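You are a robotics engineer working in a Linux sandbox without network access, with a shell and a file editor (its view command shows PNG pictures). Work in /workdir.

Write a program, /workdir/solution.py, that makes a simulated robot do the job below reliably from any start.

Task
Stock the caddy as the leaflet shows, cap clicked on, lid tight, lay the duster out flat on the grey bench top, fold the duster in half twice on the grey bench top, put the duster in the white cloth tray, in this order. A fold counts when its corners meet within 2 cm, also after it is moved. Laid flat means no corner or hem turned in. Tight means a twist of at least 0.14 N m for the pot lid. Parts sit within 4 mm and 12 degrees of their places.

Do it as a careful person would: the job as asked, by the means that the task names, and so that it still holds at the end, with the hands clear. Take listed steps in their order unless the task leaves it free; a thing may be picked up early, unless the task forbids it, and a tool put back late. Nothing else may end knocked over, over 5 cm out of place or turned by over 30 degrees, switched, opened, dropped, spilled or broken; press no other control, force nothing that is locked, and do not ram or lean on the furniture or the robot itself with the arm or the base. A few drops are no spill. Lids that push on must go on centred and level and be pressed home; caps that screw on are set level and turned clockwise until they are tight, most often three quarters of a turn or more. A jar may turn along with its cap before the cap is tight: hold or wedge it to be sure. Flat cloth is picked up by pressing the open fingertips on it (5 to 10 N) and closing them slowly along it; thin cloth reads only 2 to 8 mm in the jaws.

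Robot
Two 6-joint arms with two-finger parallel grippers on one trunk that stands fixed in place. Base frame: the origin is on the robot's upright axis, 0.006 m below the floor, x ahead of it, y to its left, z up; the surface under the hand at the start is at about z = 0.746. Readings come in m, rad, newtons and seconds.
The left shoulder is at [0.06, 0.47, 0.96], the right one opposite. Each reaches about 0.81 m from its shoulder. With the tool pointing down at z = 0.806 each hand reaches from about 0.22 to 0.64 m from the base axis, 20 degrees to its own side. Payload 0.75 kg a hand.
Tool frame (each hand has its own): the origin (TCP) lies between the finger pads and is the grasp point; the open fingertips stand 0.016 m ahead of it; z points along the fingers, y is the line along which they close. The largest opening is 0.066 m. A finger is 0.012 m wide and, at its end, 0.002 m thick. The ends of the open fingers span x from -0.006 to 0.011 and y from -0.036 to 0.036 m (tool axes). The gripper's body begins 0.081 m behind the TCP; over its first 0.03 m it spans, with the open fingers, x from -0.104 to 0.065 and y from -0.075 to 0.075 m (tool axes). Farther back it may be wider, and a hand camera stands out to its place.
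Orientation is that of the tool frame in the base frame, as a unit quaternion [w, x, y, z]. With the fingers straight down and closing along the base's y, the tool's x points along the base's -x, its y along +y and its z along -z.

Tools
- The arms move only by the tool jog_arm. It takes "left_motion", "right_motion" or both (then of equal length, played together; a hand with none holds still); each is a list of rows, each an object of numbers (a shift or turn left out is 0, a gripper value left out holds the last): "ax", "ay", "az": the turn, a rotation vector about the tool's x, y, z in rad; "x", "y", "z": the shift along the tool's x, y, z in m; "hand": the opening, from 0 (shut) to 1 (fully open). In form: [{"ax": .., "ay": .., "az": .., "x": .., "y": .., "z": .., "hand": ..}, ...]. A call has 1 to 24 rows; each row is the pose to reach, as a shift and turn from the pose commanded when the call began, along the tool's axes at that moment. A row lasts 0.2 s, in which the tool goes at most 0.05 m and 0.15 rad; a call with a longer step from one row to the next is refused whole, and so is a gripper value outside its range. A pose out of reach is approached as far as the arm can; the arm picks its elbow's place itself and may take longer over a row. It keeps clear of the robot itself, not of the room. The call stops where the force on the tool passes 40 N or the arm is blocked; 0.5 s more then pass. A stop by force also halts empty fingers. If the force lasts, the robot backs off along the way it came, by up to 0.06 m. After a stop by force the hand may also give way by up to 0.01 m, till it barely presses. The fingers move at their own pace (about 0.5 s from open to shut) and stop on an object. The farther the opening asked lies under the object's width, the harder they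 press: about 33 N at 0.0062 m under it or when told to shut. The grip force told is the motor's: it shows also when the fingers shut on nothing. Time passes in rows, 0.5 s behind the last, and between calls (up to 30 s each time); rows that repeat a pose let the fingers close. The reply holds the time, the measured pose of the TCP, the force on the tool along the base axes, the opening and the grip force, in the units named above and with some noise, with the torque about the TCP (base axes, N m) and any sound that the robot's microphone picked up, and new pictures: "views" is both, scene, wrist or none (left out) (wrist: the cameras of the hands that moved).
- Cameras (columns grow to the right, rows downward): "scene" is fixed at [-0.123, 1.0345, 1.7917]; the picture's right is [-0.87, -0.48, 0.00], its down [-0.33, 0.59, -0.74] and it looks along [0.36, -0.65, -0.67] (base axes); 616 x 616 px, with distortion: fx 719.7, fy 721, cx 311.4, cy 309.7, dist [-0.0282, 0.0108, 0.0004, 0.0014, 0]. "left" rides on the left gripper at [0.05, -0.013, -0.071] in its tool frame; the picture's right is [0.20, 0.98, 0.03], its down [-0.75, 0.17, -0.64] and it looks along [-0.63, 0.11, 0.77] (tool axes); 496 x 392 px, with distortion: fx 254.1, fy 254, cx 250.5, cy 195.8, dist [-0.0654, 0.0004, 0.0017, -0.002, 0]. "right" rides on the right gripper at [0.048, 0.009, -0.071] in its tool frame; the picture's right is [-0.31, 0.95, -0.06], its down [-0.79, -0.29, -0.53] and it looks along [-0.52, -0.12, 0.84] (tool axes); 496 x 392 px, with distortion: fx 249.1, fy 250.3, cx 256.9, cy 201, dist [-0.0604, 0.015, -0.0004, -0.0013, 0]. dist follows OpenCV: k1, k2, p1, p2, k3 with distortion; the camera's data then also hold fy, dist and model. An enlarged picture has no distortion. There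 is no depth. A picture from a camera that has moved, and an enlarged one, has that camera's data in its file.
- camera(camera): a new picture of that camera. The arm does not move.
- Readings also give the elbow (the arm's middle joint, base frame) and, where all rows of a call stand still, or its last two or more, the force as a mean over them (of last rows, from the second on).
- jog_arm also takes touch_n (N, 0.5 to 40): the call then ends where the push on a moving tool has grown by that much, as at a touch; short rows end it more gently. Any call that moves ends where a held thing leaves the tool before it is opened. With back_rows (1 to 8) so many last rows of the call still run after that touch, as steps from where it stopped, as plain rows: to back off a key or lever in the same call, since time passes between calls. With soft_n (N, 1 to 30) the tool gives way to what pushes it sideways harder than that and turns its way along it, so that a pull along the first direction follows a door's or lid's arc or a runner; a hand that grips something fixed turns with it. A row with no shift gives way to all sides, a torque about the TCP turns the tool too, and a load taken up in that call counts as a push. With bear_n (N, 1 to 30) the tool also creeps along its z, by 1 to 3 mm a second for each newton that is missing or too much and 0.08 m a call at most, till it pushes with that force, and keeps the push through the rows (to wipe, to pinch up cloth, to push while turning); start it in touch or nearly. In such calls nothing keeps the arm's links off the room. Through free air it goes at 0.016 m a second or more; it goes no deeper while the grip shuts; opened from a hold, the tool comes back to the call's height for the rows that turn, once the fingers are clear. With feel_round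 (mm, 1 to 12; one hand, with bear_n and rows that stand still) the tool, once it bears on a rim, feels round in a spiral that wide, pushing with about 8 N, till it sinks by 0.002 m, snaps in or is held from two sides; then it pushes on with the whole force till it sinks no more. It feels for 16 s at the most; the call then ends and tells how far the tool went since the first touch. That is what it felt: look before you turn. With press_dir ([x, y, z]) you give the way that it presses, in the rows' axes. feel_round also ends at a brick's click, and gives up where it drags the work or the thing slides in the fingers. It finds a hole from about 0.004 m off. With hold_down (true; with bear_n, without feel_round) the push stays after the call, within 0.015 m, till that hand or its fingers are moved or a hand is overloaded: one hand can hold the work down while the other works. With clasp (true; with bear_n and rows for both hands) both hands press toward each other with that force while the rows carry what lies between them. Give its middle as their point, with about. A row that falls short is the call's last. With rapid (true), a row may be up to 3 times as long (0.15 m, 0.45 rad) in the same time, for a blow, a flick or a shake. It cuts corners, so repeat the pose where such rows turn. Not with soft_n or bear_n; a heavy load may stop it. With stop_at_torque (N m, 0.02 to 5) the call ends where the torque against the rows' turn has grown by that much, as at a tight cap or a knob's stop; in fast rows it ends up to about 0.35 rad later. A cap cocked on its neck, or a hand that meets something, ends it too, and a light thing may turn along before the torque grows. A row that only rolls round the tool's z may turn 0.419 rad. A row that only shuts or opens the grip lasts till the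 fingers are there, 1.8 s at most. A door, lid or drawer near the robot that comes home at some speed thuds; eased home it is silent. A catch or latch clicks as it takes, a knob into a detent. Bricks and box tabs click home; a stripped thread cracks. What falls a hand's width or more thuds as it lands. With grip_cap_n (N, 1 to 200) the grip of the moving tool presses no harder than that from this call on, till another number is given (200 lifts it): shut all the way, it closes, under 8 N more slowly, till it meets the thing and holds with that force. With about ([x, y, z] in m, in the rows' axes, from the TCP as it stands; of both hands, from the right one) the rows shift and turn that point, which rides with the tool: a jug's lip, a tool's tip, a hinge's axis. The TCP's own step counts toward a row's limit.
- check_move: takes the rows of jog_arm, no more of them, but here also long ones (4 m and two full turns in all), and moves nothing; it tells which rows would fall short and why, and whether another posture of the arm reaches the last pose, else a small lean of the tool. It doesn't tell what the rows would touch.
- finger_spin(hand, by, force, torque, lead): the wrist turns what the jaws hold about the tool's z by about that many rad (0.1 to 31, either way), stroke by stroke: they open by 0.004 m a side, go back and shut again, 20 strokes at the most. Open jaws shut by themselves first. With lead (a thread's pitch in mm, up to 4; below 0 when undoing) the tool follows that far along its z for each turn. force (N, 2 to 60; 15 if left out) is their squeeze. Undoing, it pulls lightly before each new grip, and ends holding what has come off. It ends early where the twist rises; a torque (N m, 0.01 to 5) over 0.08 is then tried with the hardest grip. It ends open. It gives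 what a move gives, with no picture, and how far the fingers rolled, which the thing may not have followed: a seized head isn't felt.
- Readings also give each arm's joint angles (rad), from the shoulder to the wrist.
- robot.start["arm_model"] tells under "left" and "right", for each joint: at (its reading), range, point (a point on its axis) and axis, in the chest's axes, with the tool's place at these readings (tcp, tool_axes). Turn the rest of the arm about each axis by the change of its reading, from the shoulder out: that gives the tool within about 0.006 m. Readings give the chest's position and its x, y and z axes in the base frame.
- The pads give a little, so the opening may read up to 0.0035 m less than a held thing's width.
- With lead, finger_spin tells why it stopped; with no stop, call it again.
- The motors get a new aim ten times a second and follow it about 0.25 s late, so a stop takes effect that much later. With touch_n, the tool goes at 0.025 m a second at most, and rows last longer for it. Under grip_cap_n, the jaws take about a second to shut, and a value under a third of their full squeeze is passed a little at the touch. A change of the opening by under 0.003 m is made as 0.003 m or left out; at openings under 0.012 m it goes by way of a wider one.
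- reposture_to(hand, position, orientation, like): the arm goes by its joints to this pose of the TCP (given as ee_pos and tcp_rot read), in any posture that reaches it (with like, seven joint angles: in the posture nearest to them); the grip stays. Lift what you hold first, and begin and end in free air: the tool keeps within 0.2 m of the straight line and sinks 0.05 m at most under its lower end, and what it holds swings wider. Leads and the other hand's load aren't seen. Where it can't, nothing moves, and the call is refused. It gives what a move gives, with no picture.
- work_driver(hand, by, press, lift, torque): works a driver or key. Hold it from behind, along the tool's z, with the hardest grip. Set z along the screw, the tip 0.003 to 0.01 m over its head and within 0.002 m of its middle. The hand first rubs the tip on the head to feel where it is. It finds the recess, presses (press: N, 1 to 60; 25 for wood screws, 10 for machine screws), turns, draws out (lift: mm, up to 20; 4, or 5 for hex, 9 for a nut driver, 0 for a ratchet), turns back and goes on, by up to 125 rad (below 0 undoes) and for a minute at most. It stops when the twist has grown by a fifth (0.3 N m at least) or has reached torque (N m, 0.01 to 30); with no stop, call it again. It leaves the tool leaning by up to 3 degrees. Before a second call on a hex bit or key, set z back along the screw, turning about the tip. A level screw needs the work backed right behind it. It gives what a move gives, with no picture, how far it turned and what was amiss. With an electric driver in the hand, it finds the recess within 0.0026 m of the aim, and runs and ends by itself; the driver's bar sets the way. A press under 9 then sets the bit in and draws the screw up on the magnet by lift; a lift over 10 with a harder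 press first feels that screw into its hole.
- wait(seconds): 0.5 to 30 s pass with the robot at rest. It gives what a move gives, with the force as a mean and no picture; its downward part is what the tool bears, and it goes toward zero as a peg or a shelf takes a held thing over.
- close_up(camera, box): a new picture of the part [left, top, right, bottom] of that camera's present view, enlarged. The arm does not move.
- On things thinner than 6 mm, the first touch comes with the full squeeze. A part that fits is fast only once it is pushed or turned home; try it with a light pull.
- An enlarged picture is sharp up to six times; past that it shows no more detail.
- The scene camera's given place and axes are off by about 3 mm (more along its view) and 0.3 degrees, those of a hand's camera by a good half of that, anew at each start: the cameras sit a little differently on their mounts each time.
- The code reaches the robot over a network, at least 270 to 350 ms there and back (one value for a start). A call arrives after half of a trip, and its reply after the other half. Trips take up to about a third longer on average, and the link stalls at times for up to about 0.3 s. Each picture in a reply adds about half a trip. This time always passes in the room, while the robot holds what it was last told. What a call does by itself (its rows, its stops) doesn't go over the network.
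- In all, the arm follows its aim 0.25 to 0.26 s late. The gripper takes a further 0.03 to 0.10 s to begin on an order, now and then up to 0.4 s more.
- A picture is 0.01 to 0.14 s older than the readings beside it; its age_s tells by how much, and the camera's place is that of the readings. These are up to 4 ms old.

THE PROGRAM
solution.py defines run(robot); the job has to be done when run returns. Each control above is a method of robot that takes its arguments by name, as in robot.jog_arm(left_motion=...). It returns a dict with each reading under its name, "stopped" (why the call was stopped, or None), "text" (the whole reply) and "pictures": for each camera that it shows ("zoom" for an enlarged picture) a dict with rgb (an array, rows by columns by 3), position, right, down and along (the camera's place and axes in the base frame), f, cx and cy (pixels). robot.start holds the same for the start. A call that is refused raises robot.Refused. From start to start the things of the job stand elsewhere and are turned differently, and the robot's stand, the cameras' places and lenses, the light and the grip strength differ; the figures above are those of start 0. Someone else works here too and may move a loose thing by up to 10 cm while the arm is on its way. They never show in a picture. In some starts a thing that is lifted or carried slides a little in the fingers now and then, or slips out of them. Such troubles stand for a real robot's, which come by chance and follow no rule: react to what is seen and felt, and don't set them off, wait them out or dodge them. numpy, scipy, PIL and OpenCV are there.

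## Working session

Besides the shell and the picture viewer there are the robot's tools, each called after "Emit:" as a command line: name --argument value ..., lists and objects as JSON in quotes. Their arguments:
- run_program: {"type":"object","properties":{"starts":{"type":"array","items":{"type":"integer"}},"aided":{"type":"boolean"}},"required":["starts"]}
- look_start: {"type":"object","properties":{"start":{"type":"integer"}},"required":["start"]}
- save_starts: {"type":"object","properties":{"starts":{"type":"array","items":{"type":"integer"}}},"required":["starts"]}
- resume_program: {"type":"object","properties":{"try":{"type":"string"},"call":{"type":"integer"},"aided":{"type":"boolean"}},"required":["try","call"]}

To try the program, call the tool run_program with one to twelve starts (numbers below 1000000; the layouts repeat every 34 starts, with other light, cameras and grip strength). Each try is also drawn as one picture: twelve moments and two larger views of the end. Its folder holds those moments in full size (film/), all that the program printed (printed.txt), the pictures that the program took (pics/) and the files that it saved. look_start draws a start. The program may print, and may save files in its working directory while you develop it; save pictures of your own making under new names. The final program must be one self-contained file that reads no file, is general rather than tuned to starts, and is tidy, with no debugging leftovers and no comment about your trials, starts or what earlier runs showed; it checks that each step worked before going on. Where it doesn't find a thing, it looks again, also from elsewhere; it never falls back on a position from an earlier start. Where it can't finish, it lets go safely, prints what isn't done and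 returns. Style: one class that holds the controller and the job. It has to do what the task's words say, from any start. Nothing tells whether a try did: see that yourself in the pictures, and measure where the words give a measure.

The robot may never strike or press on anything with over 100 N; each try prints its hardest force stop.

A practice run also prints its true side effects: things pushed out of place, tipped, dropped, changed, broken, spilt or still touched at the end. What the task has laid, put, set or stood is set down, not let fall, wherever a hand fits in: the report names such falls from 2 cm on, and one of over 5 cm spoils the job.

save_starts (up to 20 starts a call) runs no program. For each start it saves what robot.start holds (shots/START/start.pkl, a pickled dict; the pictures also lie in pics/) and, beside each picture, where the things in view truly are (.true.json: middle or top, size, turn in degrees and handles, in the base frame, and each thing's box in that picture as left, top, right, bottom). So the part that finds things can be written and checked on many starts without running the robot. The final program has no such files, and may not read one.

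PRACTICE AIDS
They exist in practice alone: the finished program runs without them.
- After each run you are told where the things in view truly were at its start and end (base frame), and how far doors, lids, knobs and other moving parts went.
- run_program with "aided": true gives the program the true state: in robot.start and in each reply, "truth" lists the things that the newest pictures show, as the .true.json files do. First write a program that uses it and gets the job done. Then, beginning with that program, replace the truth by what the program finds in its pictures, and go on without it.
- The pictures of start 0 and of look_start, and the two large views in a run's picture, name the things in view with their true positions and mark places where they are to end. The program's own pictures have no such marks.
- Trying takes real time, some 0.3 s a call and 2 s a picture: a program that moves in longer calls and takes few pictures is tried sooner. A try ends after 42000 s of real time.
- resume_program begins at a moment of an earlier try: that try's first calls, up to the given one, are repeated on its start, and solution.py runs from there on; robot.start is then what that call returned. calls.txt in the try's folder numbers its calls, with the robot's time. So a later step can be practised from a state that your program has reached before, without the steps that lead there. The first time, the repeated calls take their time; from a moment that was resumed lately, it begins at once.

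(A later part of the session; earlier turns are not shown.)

```bash
cd /workdir && cp -r src src_bak_082 && python - <<'E'
from dev.ed import *
f='src/70_cloth.py'
s=open(f).read()
a=s.index("    def hem_poses(");b=s.index("    @staticmethod\n    def frame_of")
s=s[:a]+'''    def hem_poses(self, site, span, back, height, hanging, twist=0.0):
        """The poses of fingertips that hold a hem so far back from its place on a site, and so high."""
        poses, (stances, outward, side) = {}, self.hem
        for hand in HANDS:
            spot = carry(site, [side * (DUSTER_SIZE[0] / 2 - HEM_INSET - back), -SENSE[hand] * span / 2, height])
            for part in np.linspace(hanging, 0, 8):
                poses[hand] = pose(self.corner_hold(hand, stances[hand], outward[hand], side * site[:3, 0], part, twist), spot)
                q = self.posture(hand, self.within_reach(hand, poses[hand][:3, :3], spot))
                if self.clearance(hand, q, 0.0, ("duster", "bench")) > 0.012:
                    break
            if part < hanging: self.note('   less hanging', hand, back, height, hanging, part)  #D
        return poses

    def hang(self, rim, stances, outward, side):
        """Lift the duster by two corners and stretch the hem between them; gives the span of the hands."""
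        self.hem, ways = (stances, outward, side), {hand: 1.5 * way for hand, way in outward.items()}
        self.pinch(self.raised(self.take_aim(stances, rim), 0.0, ways, -0.018), 0.036, 4.5, ways)
        self.snap('pinched', self.place["duster"][:3, 3], (0.2, 0.36, 0.02))  #D
        span, reached = max(self.span() - 0.02, 0.2), 0.0
        self.place["duster"] = self.site
        self.sweep([self.raised(stances, 0.08, outward, -0.04), self.hem_poses(self.site, span, 0.16, 0.3, 1, -0.15)], 0.025)
        while span < 0.4 and self.span() > reached + 0.009:
            self.check_hold(HANDS)
            span, reached = span + 0.018, self.span()
            self.sweep([self.hem_poses(self.site, span, 0.16, 0.3, 1, -0.15)])
        self.note('   span', self.span(), self.force('left'), self.force('right'))  #D
        self.snap('hanging', self.site[:3, 3], (0.2, 0.4, 0.32))  #D
        self.check_hold(HANDS)
        return self.span()

    def lay_hem(self, site, span, stops):
        """Bring the held hem by way of some stops to its place on a site, and stroke its corners out."""
        stops = [*stops, (0.025, 0.055, 0.6, 0.18), (0.004, 0.025, 0.35, 0.15), (0.0, 0.004, 0)]
        self.sweep([self.hem_poses(site, span, *stop) for stop in stops], 0.016)
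        self.snap('down', site[:3, 3], (0.3, span + 0.1, 0.02))  #D
        ends, side = self.hem_poses(site, span, 0.0, 0.0, 0), self.hem[2]
        ways = {hand: unit(side * site[:3, 0] - SENSE[hand] * site[:3, 1]) for hand in HANDS}
        self.stroke(ends, np.r_[0, np.linspace(0, 0.042, 7), 0.042], 3.0, ways)
        self.sweep([self.raised(ends, 0.07, ways, 0.021)], touching=False)

    def spread(self, rim):
        """Hang the duster by a hem and draw it over the site; if no hem shows, pull the heap wider."""
        self.folds, grips = 0, self.hem_grips(rim)
        if not grips:
            return self.pull_out(rim)
        self.lay_hem(self.site, self.hang(rim, *grips), [
            (0.31, 0.28, 1, -0.15), (0.25, 0.225, 1, -0.15), (0.17, 0.16, 1), (0.09, 0.08, 0.85, 0.18)])

    # ------------------------------------------------------------ folding

    @staticmethod
    def lies_square(rim, folds):
        """Whether a rim is that of the duster with so many folds, with no corner or side dented."""
        box, (least, most, dent) = rim_box(rim), FOLDED[folds]
        sides = length(np.roll(box, -1, 0) - box).reshape(2, 2)
        return ((least < sides) & (sides < most)).all() and length(even_ring(box)[:, None] - rim).min(1).max() < dent

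    @staticmethod
    def frame_of(rim, way):
        """The middle of an oblong rim, with x along the sides that are nearest to a way."""
        box = rim_box(rim)
        sides = np.roll(box, -1, 0) - box
        along = max(unit(sides - np.roll(sides, 2, 0)), key=lambda side: side @ way)
        return pose(about_z(bearing(along)), box.mean(0))

    def track(self, frame, rim, lying):
        """Where a frame has got to with the lying part of a rim that is given in it."""
        edges = [(rim[lying] + 0.002 * UP, unit(np.roll(rim, -2, 0) - np.roll(rim, 2, 0))[lying], "cloth")]
        view = self.look("scene", carry(frame, 1.3 * rim))
        found, shares, _ = fit_pose([view], lambda eye: edges, frame, [0, 0, 0.05, 0.02, 0.015, 0], (0.04, 0.025, 0.012, 0.006))
        self.draw(view, lambda eye: edges, found, 'cloth'); self.note('cloth track', shares, six_of(inverse(frame) @ found)[2:5] * 1000, self.own())  #D
        return found

    def fold_lengthwise(self, rim):
        """Hang the duster by a long hem, lay the other half down the other way up, and the held half back over it."""
        grips = self.hem_grips(rim)
        if not grips:
            raise RuntimeError("the duster's corners are out of reach")
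        span, side = self.hang(rim, *grips), grips[2]
        self.sweep([self.hem_poses(self.site, span, *stop) for stop in [
            (0.0, 0.28, 1, -0.15), (0.06, 0.225, 1, -0.15), (0.14, 0.16, 1, -0.1), (0.22, 0.09, 1, -0.1)]], 0.016)
        rim = even_ring(box_corners(DUSTER_SIZE)[:4])
        site = self.track(self.site @ pose(np.eye(3), -0.07 * side * EX), rim, side * rim[:, 0] > 0.04)
        self.lay_hem(site @ pose(np.eye(3), 0.004 * side * EX), span, [(0.16, 0.11, 1), (0.1, 0.1, 1), (0.06, 0.08, 0.85, 0.18)])
        self.place["duster"], self.folds = site @ pose(about_z(-side * np.pi / 2), side * DUSTER_SIZE[0] / 4 * EX), 1

    @staticmethod
    def side_holds(corners, angle, out=0.0, height=0.0):
        """The poses of fingertips that hold a strip from the side, near its corners, as its end turns over by an angle."""
        holds, half = {}, DUSTER_SIZE[1] / 2
        rise = 0.002 + height + 0.004 * angle + 0.125 * np.sin(angle) + 0.033 * np.sin(angle) ** 4
        for hand, corner in corners.items():
            inward, upward = SENSE[hand] * EY, SENSE[hand] * UP
            along = unit(inward - 0.25 * EX)
            rotation = (about_y(angle) @ turn(0.77 * np.cos(angle) * np.cross(UP, inward))
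                        @ np.column_stack([np.cross(upward, along), upward, along]))
            holds[hand] = corner @ pose(rotation, (half - (half - 0.023) * np.cos(angle)) * EX
                                        + (SIDE_DEPTH[hand] - out) * inward + rise * UP)
        return holds

    def arch_stance(self, corner):
        """How the right hand stands over a strip's end, beside its left corner and leaning away from it."""
        wall = corner @ pose(np.eye(3), -0.007 * EY)
        return self.stance("right", carry(corner, [0.028, -0.027, 0]), corner[:3, 0], wall=wall)

    def folding_place(self):
        """Where on the site the once folded duster leaves both hands most room to turn its end over."""
        size, options = np.array([DUSTER_SIZE[1], DUSTER_SIZE[0] / 2, 0]), []
        for x, y, yaw in itertools.product(np.arange(0.42, 0.5, 0.025), np.arange(-4, 5) * 0.025, np.arange(-2, 3) * 0.15):
            frame = pose(about_z(yaw), [x, y, self.level])
            corners = {hand: frame @ pose(np.eye(3), size * [-0.5, -0.5 * SENSE[hand], 0]) for hand in HANDS}
            postures = [(hand, self.posture(hand, tips @ pose(np.eye(3), -TIPS))) for angle in np.linspace(0, np.pi, 7)
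                        for hand, tips in self.side_holds(corners, angle, 0.04 * np.cos(angle) ** 8).items()]
            rim = carry(frame, even_ring(box_corners(size)[:4], 0.034))
            room = min(self.bench_margin(rim).min(), *(distance_to(name, place, rim).min() for name, place in self.place.items()
                                                       if name != "duster"))
            spare = min(joint_room(q) for _, q in postures)
            if room > 0.02 and spare > -0.05:
                gap = min(self.clearance(hand, q, 0.03, ("duster", "bench")) for hand, q in postures)
                options.append((20 * min(gap, 0.03) + 5 * min(room, 0.04) + 2 * min(spare, 0.1)
                                - length(frame[:3, 3] - self.site[:3, 3]) - 0.2 * abs(yaw), gap, frame, corners["left"]))
        for _, gap, frame, corner in sorted(options, key=lambda option: -option[0]):
            if gap > 0.004 and self.arch_stance(corner):
                self.note('folding place', gap, frame[:2, 3], bearing(frame[:, 0]))  #D
                return frame
        raise RuntimeError("there is no room for the second fold")

    def swivel(self, rim, frame, goal):
        """Slide and turn the folded duster on the bench with both hands, so that a frame on it comes to a goal."""
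        moves, stances = [between(frame, goal, part) @ inverse(frame) for part in (0.5, 1.0)], {}
        for hand in HANDS:
            spot = carry(frame, -0.11 * SENSE[hand] * np.sign(frame[1, 0] + goal[1, 0]) * EX)
            options = [self.stance(hand, spot, heading(way), moves) for way in np.arange(4) * np.pi / 4]
            if not any(options):
                raise RuntimeError("the duster is out of reach")
            stances[hand] = max(filter(None, options), key=lambda option: option[0])[1]
        self.take_aim(stances, rim)
        self.place["duster"] = goal
        self.rub(stances, frame, goal, 0.03, 3.0)

    def take_sides(self, corners):
        """Take a strip's end from both sides: the open side through an arch that the other hand pushes up."""
        def opened(hand, out, ahead, height=0.0):
            tips = self.side_holds({hand: corners[hand]}, 0.0, out, height)[hand]
            return {hand: shifted(tips, ahead * corners[hand][:3, 0] + widths[0] / 2 * upper[hand])}

        holds, widths = self.side_holds(corners, 0.0), np.r_[np.linspace(0.027, 0, 6), 0]
        upper = {hand: SENSE[hand] * tips[:3, 1] for hand, tips in holds.items()}
        stance = self.arch_stance(corners["left"])
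        if not stance:
            raise RuntimeError("the duster's corners are out of reach")
        along, left = corners["left"][:3, :2].T
        arch = {"right": pose(turn(-0.04 * left) @ stance[1][:3, :3], stance[1][:3, 3] + 0.002 * UP)}
        self.hover_over(self.raised(arch, 0.05), OPENING)
        self.touch_down(self.raised(arch, 0.002), OPENING)
        self.stroke(arch, np.r_[OPENING, OPENING, np.linspace(OPENING, 0.037, 5), 0.037], 3.0)
        ahead = (self.tips("right") - holds["left"])[:3, 3] @ along
        self.sweep([opened("left", 0.038, ahead, 0.008)], 0.015, {"left": widths[0]}, False)
        self.sweep([opened("left", 0.03, ahead), opened("left", 0.004, ahead)], 0.006)
        self.peek('left', ahead)  #D
        self.stroke(arch, np.linspace(0.037, OPENING, 4), 1.0)
        self.sweep([self.raised(arch, height, {"right": left}, -far) for height, far in ((0.03, 0.025), (0.06, 0.12))], touching=False)
        self.sweep([opened("left", 0.0, 0.0)], 0.006)
        self.stroke({"left": holds["left"]}, widths, 0.0, upper)
        self.peek('left')  #D
        self.check_hold(["left"])
        self.hover_over(opened("right", 0.04, 0.05, 0.02), widths[0], True)
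        for deeper in (0.0, 0.006, 0.012):
            self.sweep([opened("right", 0.03, 0.025, 0.005), opened("right", 0.02, 0.05), opened("right", -deeper, 0.0)],
                       0.008, {"right": widths[0]})
            self.stroke(self.side_holds({"right": corners["right"]}, 0.0, -deeper), widths, 0.0, upper)
            self.peek('right', deeper)  #D
            if self.holds_cloth("right"):
                break
        self.check_hold(HANDS)

    def fold_across(self, rim):
        """Turn the once folded duster to lie end on, its open side to the left, and then its near end over onto the far one."""
        frame, goal = self.frame_of(rim, self.place["duster"][:3, 0]), self.folding_place()
        if np.abs(six_of(inverse(goal) @ frame) / [1, 1, 0.12, 0.02, 0.02, 1]).max() > 1:
            return self.swivel(rim, frame, goal)
        self.mark('turned')  #D
        box, local = rim_box(rim), carry(inverse(frame), rim)
        corners = {hand: pose(frame[:3, :3], box[(box @ frame[:3, :3] @ [1, SENSE[hand], 0]).argmin()]) for hand in HANDS}
        holds, angles = self.side_holds(corners, 0.0), np.linspace(0, np.pi, 13)
        corners = {hand: tips @ inverse(holds[hand]) @ corners[hand] for hand, tips in self.take_aim(holds, rim).items()}
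        self.take_sides(corners)
        self.sweep([self.side_holds(corners, angle) for angle in angles[1:7]], 0.014)
        move = self.track(frame, local, local[:, 0] > 0.07) @ pose(np.eye(3), [0.003, 0.002, 0]) @ inverse(frame)
        corners = {hand: move @ corner for hand, corner in corners.items()}
        self.place["duster"], self.folds = move @ frame @ pose(about_z(np.pi), DUSTER_SIZE[1] / 4 * EX), 2
        self.sweep([self.side_holds(corners, angle) for angle in angles[7:]], 0.014)
        for hand in HANDS[::-1]:
            self.peek(hand)  #D
            stops = [self.side_holds({hand: corners[hand]}, np.pi, *stop) for stop in ((0.0, 0.0), (0.035, 0.01), (0.07, 0.07))]
            self.stroke(stops[0], np.array([0.0, 0.014, 0.02, 0.02]), 0.0, {hand: -SENSE[hand] * stops[0][hand][:3, 1]})
            self.sweep(stops[1:], 0.012, touching=False)

    def fold_duster(self):
        """Lay the duster out flat and fold it twice; each look at it tells what is to be done next."""
        for _ in range(14):
            rim = self.see_duster()
            self.mark('seen')  #D
            if self.folds == 2 and self.lies_square(rim, 2):
                return
            if self.folds and self.lies_square(rim, 1):
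                self.fold_across(rim)
            elif self.lies_square(rim, 0):
                self.fold_lengthwise(rim)
            else:
                if self.folds: raise KeyError('bad fold')  #D
                self.spread(rim)
        raise RuntimeError("the duster is not folded")

    # ------------------------------------------------------------ putting away

'''+s[s.index("    def find_tray"):s.index("    def towpath")]+'''    def shove(self, rim, hand, goal):
        """Slide and turn the folded duster with one hand, as far toward a pose as the arm allows."""
        frame = self.frame_of(rim, self.place["duster"][:3, 0])
        step = six_of(inverse(frame) @ goal)
        for part in (1.0, 0.6, 0.3, 0.0):
            goal = frame @ nudge(step * [0, 0, part, 1, 1, 0])
            moves = [between(frame, goal, part) @ inverse(frame) for part in (0.5, 1.0)]
            options = [self.stance(hand, frame[:3, 3], heading(way), moves) for way in np.arange(8) * np.pi / 8]
            if any(options):
                stances = {hand: max(filter(None, options), key=lambda option: option[0])[1]}
                self.take_aim(stances, rim)
                self.place["duster"] = goal
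                return self.rub(stances, frame, goal, 0.06, 3.0)
        raise RuntimeError("the duster is out of reach")

    def towpath(self, nose, via):
        """The poses of the folded duster's nose as it is towed by way of a place into the middle of the tray."""
        middle = self.place["tray"][:3, 3]
        way = unit(middle - via)
        for _ in range(3):
            stops = np.array([nose[:3, 3], carry(nose, 0.04 * EX), via, middle + 0.07 * way])
            gone = np.r_[0, np.cumsum(length(np.diff(stops, axis=0)))]
            spots = np.transpose([np.interp(np.linspace(0, gone[-1], 40), gone, column) for column in stops.T])
            poses = [nose]
            for spot in spots[1:]:
                way = unit(spot - carry(poses[-1], -0.09 * EX))
                poses.append(pose(about_z(bearing(way)), spot))
        return poses

    def tow_duster(self, rim, hand):
        """Take the folded duster by its last crease and draw it over the rim into the tray."""
        tray, frame = self.place["tray"], self.frame_of(rim, self.place["duster"][:3, 0])
        nose = frame @ pose(np.eye(3), (DUSTER_SIZE[1] / 4 - 0.036) * EX)
        vias = tray[:3, 3] + np.vstack([far * heading(np.arange(48) * np.pi / 24) for far in (0.06, 0.1, 0.15, 0.2)])
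        paths = [self.towpath(nose, via) for via in vias
                 if length(flat(via - SHOULDER[hand])) < 0.72 and unit(tray[:3, 3] - via) @ unit(via - nose[:3, 3]) > -0.2]
        heights = 0.008 + 0.04 * ramp(np.arange(40), -1, 4) * ramp(np.arange(40), 39, 34)
        for path in sorted(paths, key=lambda path: abs(path[-1][:3, 0] @ tray[:3, 1]) + 30 * length(path[20][:3, 3] - path[19][:3, 3])):
            moves = [shifted(stop, height * UP) @ inverse(nose) for stop, height in zip(path, heights)]
            stance = self.stance(hand, nose[:3, 3], nose[:3, 0], [shifted(move, 0.005 * UP) for move in moves[3::4]])
            if stance:
                break
        else:
            raise RuntimeError("the tray is out of reach")
        self.note('tow', path[-1][:3, 0] @ tray[:3, 1], [p[:2, 3] for p in path[::13]], 'lean', np.arccos(-stance[1][2, 2]))  #D
        tips = shifted(self.take_aim({hand: stance[1]}, rim)[hand], 0.005 * UP)
        self.pinch({hand: pose(turn(0.1 * nose[:3, 1]) @ tips[:3, :3], tips[:3, 3])}, 0.056, 3.0, {hand: 0.5 * nose[:3, 0]})
        self.snap('gripped', frame[:3, 3], (0.3, 0.2, 0.04))  #D
        self.place["duster"] = pose(path[-1][:3, :3], tray[:3, 3])
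        self.sweep([{hand: move @ tips} for move in moves], 0.016)
        self.play({hand: [self.aim[hand]] * 3}, {hand: 0.04})
        self.sweep([self.raised({hand: self.tips(hand)}, 0.08)], touching=False)

    def see_in_tray(self, hand):
        """The duster's rim as a hand's camera sees it from above, if its middle is in the tray."""
        middle = self.place["tray"][:3, 3] + TRAY_FLOOR * UP
        if not self.hover(hand, middle, 0.36):
            raise RuntimeError("the tray is out of reach")
        view, grid = self.look(hand), level_grid(middle + 0.008 * UP, 0.24, 0.0015)
        self.place["tray"] = polish([view], outline_of("tray"), self.place["tray"], [0, 0, 0.03, 0.004, 0.004, 0], 0 * UP)[1]
        rim = rim_of(self.cloth_share(view, grid), grid - 0.008 * UP)
        if rim is not None: self.cloth_note(view, rim)  #D
        return rim if rim is not None and length(rim.mean(0) - middle) < 0.08 else None

    def put_away(self):
        """Turn the folded duster's last crease toward the tray, tow it in and slide it clear of the walls."""
        self.find_tray()
        hand, tray = self.nearer_hand(self.place["tray"][:3, 3]), self.place["tray"]
        start = carry(self.site, [-0.01, -0.06 * SENSE[hand], 0])
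        entry = min(carry(tray, [0.12 * EX, -0.12 * EX]), key=lambda end: length(end - start))
        start = pose(about_z(bearing(entry - start)), start)
        for _ in range(8):
            rim = self.see_in_tray(hand) if length(self.place["duster"][:3, 3] - tray[:3, 3]) < 0.1 else None
            if rim is not None:
                tray = self.place["tray"]
                self.note('in tray', outside_box(*carry(inverse(tray), rim).T[:2], TRAY_SIZE).max())  #D
                if outside_box(*carry(inverse(tray), rim).T[:2], TRAY_SIZE).max() < -0.006:
                    return
                self.shove(rim, hand, tray @ pose(about_z(np.pi * (tray[:3, 0] @ self.place["duster"][:3, 0] < 0)), 0))
                continue
            rim = self.see_duster()
            miss = six_of(inverse(start) @ self.frame_of(rim, self.place["duster"][:3, 0]))
            if abs(miss[2]) < 0.3 and length(miss[3:]) < 0.04:
                self.tow_duster(rim, hand)
            else:
                self.shove(rim, hand, start)
        raise RuntimeError("the duster is not in the tray")
'''
open(f,'w').write(s)
put(f,'pinch','''    def pinch(self, stances, width, force, outward):
        """Take hold of flat cloth; a hand that stays empty tries again, wider and harder."""
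        empty = stances
        for more in (0.0, 2.0, 4.0):
            self.touch_down(self.raised(empty, 0.0, outward, width / 2), width)
            self.gather(empty, width, force + more, outward)
            empty = {hand: tips for hand, tips in empty.items() if not self.holds_cloth(hand)}
            if not empty:
                break
            self.stroke(empty, np.linspace(0, width, 5), 2.0, outward)
            width = min(width + 0.006, OPENING)
        self.check_hold(stances)
''')
put(f,'hover_over','''    def hover_over(self, stances, width, beside=False):
        """Go to some poses of the fingertips; a hand that goes alone sends the other away, unless it is to work beside it."""
        goals = {hand: self.posture(hand, self.within_reach(hand, tips[:3, :3], tips[:3, 3])) for hand, tips in stances.items()}
        if len(goals) == 1 and not beside:
            return self.travel(*goals.popitem(), width)
        self.follow({hand: self.route(hand, q) for hand, q in goals.items()}, dict.fromkeys(goals, width))
''')
sub(f,"self.hover_over(self.raised(arch, 0.05), OPENING)","self.hover_over(self.raised(arch, 0.05), OPENING, True)")
sub(f,' * V.get("slant", 1) * aside',' * aside')
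s=open(f).read()
a=s.index("            mask = (cv2.GaussianBlur(share");b=s.index('            self.place["duster"] = pose(self.place["duster"][:3, :3], (rim')
s=s[:a]+'''            rim = rim_of(share, grid - 0.002 * UP)
            if rim is None:
                continue
'''+s[b:]
s=s.replace('''centre = self.place["duster"][:3, 3]
            grid, aside''','''centre = flat(self.place["duster"][:3, 3]) + self.level * UP
            grid, aside''')
open(f,'w').write(s)
sub('src/20_vision.py','def rim_corners(rim):','''def rim_of(share, grid):
    """The rim of the largest patch in a map of a level grid, if it is large enough for the duster."""
    mask = (cv2.GaussianBlur(share, (0, 0), 1) > 0.5).astype(np.uint8)
    mask = cv2.morphologyEx(cv2.morphologyEx(mask, cv2.MORPH_CLOSE, np.ones((5, 5))), cv2.MORPH_OPEN, np.ones((3, 3)))
    contour = max(cv2.findContours(mask, cv2.RETR_EXTERNAL, cv2.CHAIN_APPROX_NONE)[0], key=cv2.contourArea, default=None)
    if contour is None or cv2.contourArea(contour) < 3000:
        return None
    return even_ring(ndimage.gaussian_filter1d(grid[contour[:, 0, 1], contour[:, 0, 0]], 1, axis=0, mode="wrap"))


def rim_corners(rim):''')
sub('src/10_head.py','SIDE_GRIP = {"left": (0.035, 0.022), "right": (0.025, 0.014)}','''SIDE_DEPTH = {"left": 0.022, "right": 0.016}
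# The duster's rim with no, one and two folds: its least and most length and width, and its deepest dent.
FOLDED = [((0.343, 0.261), (0.374, 0.292), 0.013), ((0.34, 0.124), (0.368, 0.146), 0.018), ((0.164, 0.126), (0.188, 0.152), 0.018)]''')
sub('src/10_head.py','TRAY_SIZE = (0.24, 0.19, 0.025)','TRAY_SIZE, TRAY_FLOOR = (0.24, 0.19, 0.025), 0.004')
sub('src/30_control.py','        self.crease = None\n','        self.hem = None\n        self.folds = 0\n')
sub('dev/harness.py',"    def done(self)","""    def peek(self, h, *a):
        p, q = (carry(self.tool(k), hand_points(round(self.width(k), 3))) for k in HANDS)
        if V.get('snap', 1): self.look(h)
        self.note('   SNAP' if V.get('snap', 1) else '   peek', h, self.own(), self.width(h), round(length(p[:, None] - q).min() * 1000), self.force(h), *a)
    def done(self)""")
sub('dev/harness.py',"self.__dict__.setdefault('lost', {});","self.__dict__.setdefault('lost', {}); self.__dict__.setdefault('folds', 0);")
E
grep -n 'V\.get\|V\[' src/*.py; grep -n "def outside_box" -A4 src/*.py; grep -n either_stance src/*.py
cat > tmp/y3.py <<'E'
def experiment(j):
    if not j.seated:
        j.achieve(j.prepare,tries=3);j.mark('cal')
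        for n in SEATS:
            j.achieve(j.stock,n,tries=6)
            if n=='lid': j.achieve(j.tighten_lid,tries=2);j.mark('tight')
        j.park(j.caddy_corners());j.mark('stocked')
    if j.site is None: j.achieve(j.find_tray,tries=2);j.achieve(j.clear_site,tries=2);j.mark('site')
    j.achieve(j.fold_duster,tries=3);j.mark('folded');j.achieve(j.put_away,tries=2);j.mark('end')
E
cat > tmp/x5.py <<'E'
STATE='/workdir/runs/076_start17/state_500_turned.pkl'
def experiment(j):
    j.folds=1
    j.achieve(j.fold_duster,tries=1);j.mark('folded');j.achieve(j.put_away,tries=1);j.mark('end')
E
python build.py tmp/x5.py; cd tmp; cat > c.py <<'E'
from lay import *
import time
for s in range(34):
    j=layout(s)
    if 'caddy' in j.place and j.bench is not None:
        T=[];j.tow_caddy=lambda nm,sh,*a:(T.append(sh[:2].round(2)),j.move_caddy(shifted(j.place["caddy"],sh)));j.clear_site()
        j.note=lambda *a:print(s,T,j.site[:2,3],*[np.round(x,3) if not isinstance(x,str) else x for x in a],round(time.time()-t,1));t=time.time()
        try:j.folding_place()
        except RuntimeError as e:print(s,e)
E
python c.py
```

```text
src/20_vision.py:95:def outside_box(x, y, size):
src/20_vision.py-96-    return np.maximum(np.abs(x) - size[0] / 2, np.abs(y) - size[1] / 2)
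src/20_vision.py-97-
src/20_vision.py-98-
src/20_vision.py-99-def caddy_pattern(x, y):
src/70_cloth.py:131:    def either_stance(self, spot, across, moves=()):
0 there is no room for the second fold
2 [array([0.16, 0.18])] [0.41 0.01] folding place 0.02 [0.45 0.  ] 0.0 0.4
4 there is no room for the second fold
5 there is no room for the second fold
6 there is no room for the second fold
7 there is no room for the second fold
8 [array([-0.04,  0.11])] [ 0.42 -0.01] folding place 0.025 [0.45 0.  ] 0.0 0.4
9 there is no room for the second fold
10 [array([0.01, 0.12])] [ 0.44 -0.01] folding place 0.016 [0.45 0.  ] 0.0 0.4
11 there is no room for the second fold
12 there is no room for the second fold
13 [array([0.02, 0.12])] [0.42 0.08] folding place 0.008 [0.47 0.1 ] -0.15 0.4
14 there is no room for the second fold
15 there is no room for the second fold
16 there is no room for the second fold
17 [] [ 0.42 -0.02] folding place 0.037 [0.45 0.  ] 0.0 0.4
18 there is no room for the second fold
19 there is no room for the second fold
20 there is no room for the second fold
21 there is no room for the second fold
22 there is no room for the second fold
23 there is no room for the second fold
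24 there is no room for the second fold
25 [array([-0.03,  0.12])] [ 0.46 -0.04] folding place 0.008 [ 0.47 -0.1 ] 0.15 0.4
27 there is no room for the second fold
28 there is no room for the second fold
29 there is no room for the second fold
30 there is no room for the second fold
31 there is no room for the second fold
32 there is no room for the second fold
33 [array([0.  , 0.12])] [ 0.46 -0.11] folding place 0.022 [ 0.47 -0.1 ] 0.15 0.4
```

```bash
cd /workdir/tmp; cat > d.py <<'E'
from lay import *
size=np.array([.354,.136,0])
for s in range(34):
    j=layout(s)
    if 'caddy' in j.place and j.bench is not None:
        T=[];j.tow_caddy=lambda nm,sh,*a:(T.append(sh[:2].round(2)),j.move_caddy(shifted(j.place["caddy"],sh)));j.clear_site()
        frame=pose(np.eye(3),[.445,0,j.level]);corners = {hand: frame @ pose(np.eye(3), size * [-0.5, -0.5 * SENSE[hand], 0]) for hand in HANDS}
        R={}
        for k,a in enumerate(np.linspace(0,np.pi,7)):
            for h,t in j.side_holds(corners,a,.04*np.cos(a)**8).items():
                q=j.posture(h,t@pose(np.eye(3),-TIPS));P=carry(j.tool(h,q),hand_points(.03));F=j.arm_spine(h,q)[8:14,:3]
                if s==0 and h=='left':print(k,q,F[-1]-j.level*UP,F[0]-j.level*UP,joint_room(q))
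                for n,f in j.place.items():
                    if n!='duster':
                        for w,d in (('h',distance_to(n,f,P).min()),('f',distance_to(n,f,F).min()-.04)):
                            if d<R.get(n,(.01,))[0]:R[n]=(round(float(d),3),k,w)
        print(s,j.place['caddy'][:2,3],round(j.bench_margin(carry(frame,box_corners(size))).min(),3),R)
E
python d.py
```

```text
0 [ 0.69  0.66  2.    1.45  0.77 -0.67] [0.35 0.24 0.15] [0.26 0.31 0.37] 0.4758862009197864
1 [ 0.6   0.77  1.69  1.31  1.25 -0.12] [0.42 0.22 0.15] [0.29 0.31 0.35] 0.36541435632239816
2 [0.52 0.9  1.54 1.64 1.55 0.21] [0.46 0.24 0.12] [0.32 0.32 0.32] 0.24118199529853523
3 [0.51 0.89 1.65 2.13 1.5  0.52] [0.44 0.25 0.11] [0.32 0.32 0.32] 0.25349266299712836
4 [0.56 0.82 1.71 2.5  1.09 0.83] [0.43 0.24 0.13] [0.3  0.32 0.33] 0.3158803897121256
5 [0.55 0.83 1.52 2.23 0.51 1.49] [0.47 0.22 0.16] [0.31 0.32 0.34] 0.2911255506154925
6 [0.45 1.01 1.14 1.07 0.63 2.91] [0.54 0.24 0.16] [0.35 0.33 0.3 ] -0.06010563652274126
0 [0.36 0.36] 0.017 {}
2 [0.7 0.3] 0.039 {}
4 [0.43 0.43] 0.012 {}
5 [0.6 0.3] 0.005 {'caddy': (-0.001, 6, 'h'), 'pot': (0.001, 6, 'h')}
6 [0.53 0.33] -0.006 {}
7 [0.64 0.32] -0.012 {}
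8 [0.47 0.41] 0.028 {}
9 [0.41 0.3 ] -0.016 {'brush': (0.002, 0, 'f'), 'stone': (-0.023, 3, 'f'), 'rod': (-0.005, 4, 'f')}
10 [0.55 0.36] 0.032 {}
11 [0.53 0.41] 0.034 {'rest': (0.002, 0, 'h')}
12 [0.57 0.4 ] 0.014 {}
13 [0.58 0.47] 0.033 {'tray': (-0.002, 6, 'h')}
14 [0.6  0.35] -0.001 {}
15 [0.7  0.36] -0.027 {}
16 [0.6  0.38] -0.012 {'tray': (0.004, 6, 'h')}
17 [0.45 0.42] 0.039 {}
18 [0.72 0.38] -0.039 {}
19 [0.54 0.41] 0.001 {}
20 [0.71 0.39] -0.003 {'tray': (0.008, 6, 'h')}
21 [0.56 0.39] 0.023 {}
22 [0.46 0.42] 0.024 {'tray': (0.001, 6, 'h')}
23 [0.59 0.4 ] -0.002 {}
24 [0.53 0.36] -0.01 {'tray': (-0.002, 6, 'h')}
25 [0.48 0.36] 0.006 {'stone': (0.006, 3, 'f')}
27 [0.6  0.41] 0.004 {'tray': (0.009, 6, 'h')}
28 [0.55 0.35] 0.015 {}
29 [0.5  0.47] 0.029 {'rest': (-0.007, 0, 'h'), 'tray': (0.008, 6, 'h')}
30 [0.57 0.33] -0.024 {'caddy': (0.009, 6, 'h'), 'brush': (0.008, 6, 'f')}
31 [0.54 0.41] -0.036 {'tray': (0.004, 6, 'h')}
32 [0.62 0.31] 0.002 {'caddy': (0.007, 6, 'h')}
33 [0.45 0.28] 0.033 {'stone': (-0.013, 4, 'f'), 'oil': (-0.011, 3, 'f'), 'lid': (0.007, 3, 'f'), 'rod': (-0.001, 3, 'f')}
```

```bash
cd /workdir; python - <<'E'
from dev.ed import *
f='src/70_cloth.py'
sub(f,"rotation = (about_y(angle) @ turn(0.77","rotation = (about_y(min(angle, 0.9 * np.pi)) @ turn(0.77")
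sub(f,"self.side_holds(corners, angle, 0.04 * np.cos(angle) ** 8).items()","self.side_holds(corners, angle, *np.cos(angle) ** 8 * np.array([0.035, 0.005])).items()")
sub(f,"room > 0.02 and spare > -0.05","room > 0.006 and spare > -0.05")
sub(f,"5 * min(room, 0.04)","5 * min(room, 0.025)")
sub(f,"np.arange(0.42, 0.5, 0.025)","np.arange(0.42, 0.52, 0.015)")
s=open(f).read();a=s.index("    def either_stance");b=s.index("    def press(");open(f,'w').write(s[:a]+s[b:])
E
python build.py tmp/x5.py; cd tmp; python c.py
```

```text
0 [array([0.01, 0.04])] [ 0.44 -0.02] folding place 0.035 [0.45 0.03] 0.0 1.2
2 [array([0.16, 0.18])] [0.41 0.01] folding place 0.043 [0.43 0.03] 0.0 1.3
4 [array([0.01, 0.08])] [0.46 0.01] folding place 0.037 [0.47 0.03] 0.0 1.0
5 [array([0.01, 0.04])] [ 0.44 -0.01] folding place 0.01 [ 0.45 -0.03] 0.15 1.1
6 [] [ 0.46 -0.05] folding place 0.035 [ 0.47 -0.05] 0.0 0.9
7 [array([0.12, 0.16])] [ 0.47 -0.07] folding place 0.04 [ 0.48 -0.05] 0.15 0.8
8 [array([-0.04,  0.11])] [ 0.42 -0.01] folding place 0.03 [0.47 0.  ] 0.0 1.2
9 [array([-0.11,  0.04])] [ 0.47 -0.04] folding place 0.025 [ 0.48 -0.07] 0.0 0.8
10 [array([0.01, 0.12])] [ 0.44 -0.01] folding place 0.032 [0.43 0.  ] 0.15 1.3
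11 [array([-0.03,  0.12])] [0.42 0.04] folding place 0.031 [0.43 0.05] 0.0 1.4
12 [array([0.07, 0.1 ])] [0.44 0.01] folding place 0.03 [0.47 0.  ] 0.0 1.1
13 [array([0.02, 0.12])] [0.42 0.08] folding place 0.025 [0.43 0.1 ] 0.0 1.4
14 [array([0.02, 0.08])] [ 0.46 -0.01] folding place 0.026 [0.47 0.  ] 0.15 0.9
15 [array([0.06, 0.1 ])] [ 0.47 -0.01] folding place 0.058 [0.48 0.  ] 0.0 0.8
16 [array([-0.01,  0.12])] [0.46 0.02] folding place 0.004 [0.47 0.03] 0.0 0.9
17 [] [ 0.42 -0.02] folding place 0.04 [0.43 0.  ] 0.0 1.4
18 [array([0.04, 0.11])] [0.48 0.02] folding place 0.033 [0.49 0.03] 0.0 0.7
19 [array([-0.04,  0.11])] [ 0.46 -0.01] folding place 0.03 [0.48 0.  ] 0.0 1.0
20 [array([0.16, 0.18])] [0.46 0.04] folding place 0.03 [0.47 0.03] 0.0 1.0
21 [] [0.46 0.02] folding place 0.038 [0.45 0.03] 0.0 1.3
22 [array([-0.04,  0.11])] [0.42 0.04] folding place 0.017 [0.45 0.03] -0.15 1.2
23 [array([0.04, 0.15])] [ 0.46 -0.02] folding place 0.057 [0.47 0.  ] 0.0 1.0
24 [array([-0.01,  0.12])] [ 0.42 -0.02] folding place 0.004 [0.47 0.03] 0.0 0.9
25 [array([-0.03,  0.12])] [ 0.46 -0.04] folding place 0.027 [ 0.45 -0.03] 0.0 1.1
27 [array([0.  , 0.04])] [0.46 0.04] folding place 0.046 [0.45 0.05] 0.0 1.0
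28 [array([0.03, 0.12])] [ 0.44 -0.02] folding place 0.029 [0.45 0.  ] 0.0 0.8
29 [] [0.46 0.08] folding place 0.004 [0.45 0.05] 0.0 1.2
30 [array([0.07, 0.1 ])] [ 0.48 -0.04] folding place 0.02 [ 0.48 -0.03] 0.15 0.8
31 [array([-0.07,  0.23])] [0.48 0.04] folding place 0.004 [0.49 0.05] -0.15 0.7
32 [array([0.05, 0.15])] [ 0.44 -0.05] folding place 0.04 [ 0.45 -0.05] 0.0 1.0
33 [array([0.  , 0.12])] [ 0.46 -0.11] folding place 0.022 [ 0.48 -0.1 ] 0.15 1.4
```

Emit:
resume_program --try "076_start17" --call 500 --aided true

```text
start 17: the program ran to its end; ended at 1066 s after 39 calls; force stops 0; side effects: none; picture: runs/083_start17/film.png
truly, at the start (base frame, m): care caddy middle [0.447, 0.421, 0.752], turned -176.0 degrees; spray can middle [0.344, 0.3, 0.787], turned -62.0 degrees; grease pot middle [0.417, 0.064, 0.763], turned -90.0 degrees; oil bottle middle [0.582, 0.212, 0.787], turned -16.0 degrees; wire brush middle [0.379, -0.407, 0.75], turned -100.0 degrees; brass rod middle [0.337, -0.397, 0.753], turned -137.0 degrees; polishing stone middle [0.29, -0.384, 0.749], turned -136.0 degrees; can cap middle [0.518, 0.177, 0.75], turned -3.0 degrees; pot lid middle [0.34, -0.014, 0.743], turned 128.0 degrees; duster middle [0.508, -0.099, 0.755], its own corners [[0.42, -0.053, 0.737], [0.438, -0.172, 0.737], [0.585, -0.078, 0.737], [0.544, 0.025, 0.737]], 28% lying open; grey bench top top [0.559, -0.054, 0.737], turned -87.0 degrees; white cloth tray top [0.609, -0.384, 0.741], turned -95.0 degrees; cloth tray middle [0.609, -0.384, 0.749], turned -95.0 degrees; tool rest middle [0.337, -0.456, 0.743], turned -137.0 degrees
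truly, at the end (base frame, m): care caddy middle [0.447, 0.422, 0.752], turned -177.0 degrees; spray can middle [0.511, 0.407, 0.794], turned -41.0 degrees; grease pot middle [0.389, 0.399, 0.77], turned 146.0 degrees; oil bottle middle [0.453, 0.404, 0.794], turned 2.0 degrees; wire brush middle [0.509, 0.456, 0.799], turned -177.0 degrees; brass rod middle [0.45, 0.453, 0.799], turned 21.0 degrees; polishing stone middle [0.386, 0.45, 0.794], turned 93.0 degrees; can cap middle [0.511, 0.407, 0.838], turned 19.0 degrees; pot lid middle [0.389, 0.399, 0.793], turned -70.0 degrees; duster middle [0.514, -0.009, 0.742], its own corners [[0.595, 0.041, 0.743], [0.585, 0.069, 0.737], [0.592, 0.068, 0.745], [0.598, 0.046, 0.738]], 28% lying open; grey bench top top [0.559, -0.054, 0.737], turned -87.0 degrees; white cloth tray top [0.609, -0.384, 0.741], turned -95.0 degrees; cloth tray middle [0.609, -0.384, 0.749], turned -95.0 degrees; tool rest middle [0.337, -0.456, 0.743], turned -137.0 degrees
Traceback (most recent call last):
  File "solution.py", line 2674, in run
    try: experiment(job)
         ~~~~~~~~~~^^^^^
  File "solution.py", line 2688, in experiment
    j.achieve(j.fold_duster,tries=1);j.mark('folded');j.achieve(j.put_away,tries=1);j.mark('end')
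    ~~~~~~~~~^^^^^^^^^^^^^^^^^^^^^^^
  File "solution.py", line 2538, in achieve
    return step(*arguments)
  File "solution.py", line 2398, in fold_duster
    if self.folds: raise KeyError('bad fold')  #D
                   ^^^^^^^^^^^^^^^^^^^^^^^^^^
KeyError: 'bad fold'
```

```bash
cd /workdir; C=5 W=380 tmp/g.sh 083
```

```text
[504 980.8] cloth area 0.494 sides [357. 134. 355. 135.] dent 4 | (0.51, 17) [[599, 63, 5], [248, 69, 6], [246, 78, 0], [601, 71, 1]] ('GAP', [9, 11, 351, 355, 353, 353])
[504 980.8] folding place 0.0411 [0.43 0.  ] 0.0
[516 1011.1]    SNAP left [[579, 69, 5], [249, 66, 3], [266, 76, 0], [581, 78, 1]] 0.0265 2 [-2.2  6.6  5.5] 0.0036
[521 1020.1]    SNAP left [[587, 69, 5], [241, 50, 23], [235, 58, 14], [589, 78, 1]] 0.0025 128 [ 0.6 -2.4  5.7]
[526 1034.2]    SNAP right [[584, 64, 5], [241, 51, 23], [235, 58, 15], [586, 72, 1]] 0.0036 83 [1.  2.6 5.3] 0.0
[528 1039.3] cloth track [0.45] [ 38.73 -14.94  -4.02] [[581, 64, 5], [429, 60, 187], [426, 58, 194], [583, 72, 1]]
[530 1044.4]    SNAP right [[580, 65, 6], [578, 63, 21], [586, 58, 22], [583, 72, 1]] 0.0032 81 [-3.1 -1.6  3. ]
[533 1049.5]    SNAP left [[591, 41, 6], [579, 65, 21], [586, 61, 19], [595, 46, 1]] 0.0025 168 [-3.2  2.8  3.6]
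[539 1064.6] cloth area 0.259 sides [187. 160. 165. 136.] dent 26 | (0.28, 21) [[592, 41, 6], [582, 69, 0], [589, 68, 8], [595, 46, 1]] ('GAP', [7, 10, 30, 23, 27, 26])
[539 1064.6] Traceback (most recent call last):
  File "solution.py", line 2674, in run
    try: experiment(job)
         ~~~~~~~~~~^^^^^
  File "solution.py", line 2688, in experiment
    j.achieve(j.fold_duster,tries=1);j.mark('folded');j.achieve(j.put_away,tries=1);j.mark('end')
    ~~~~~~~~~^^^^^^^^^^^^^^^^^^^^^^^
  File "solution.py", line 2538, in achieve
    return step(*arguments)
  File "solution.py", line 2398, in fold_duster
    if self.folds: raise KeyError('bad fold')  #D
                   ^^^^^^^^^^^^^^^^^^^^^^^^^^
KeyError: 'bad fold'
```

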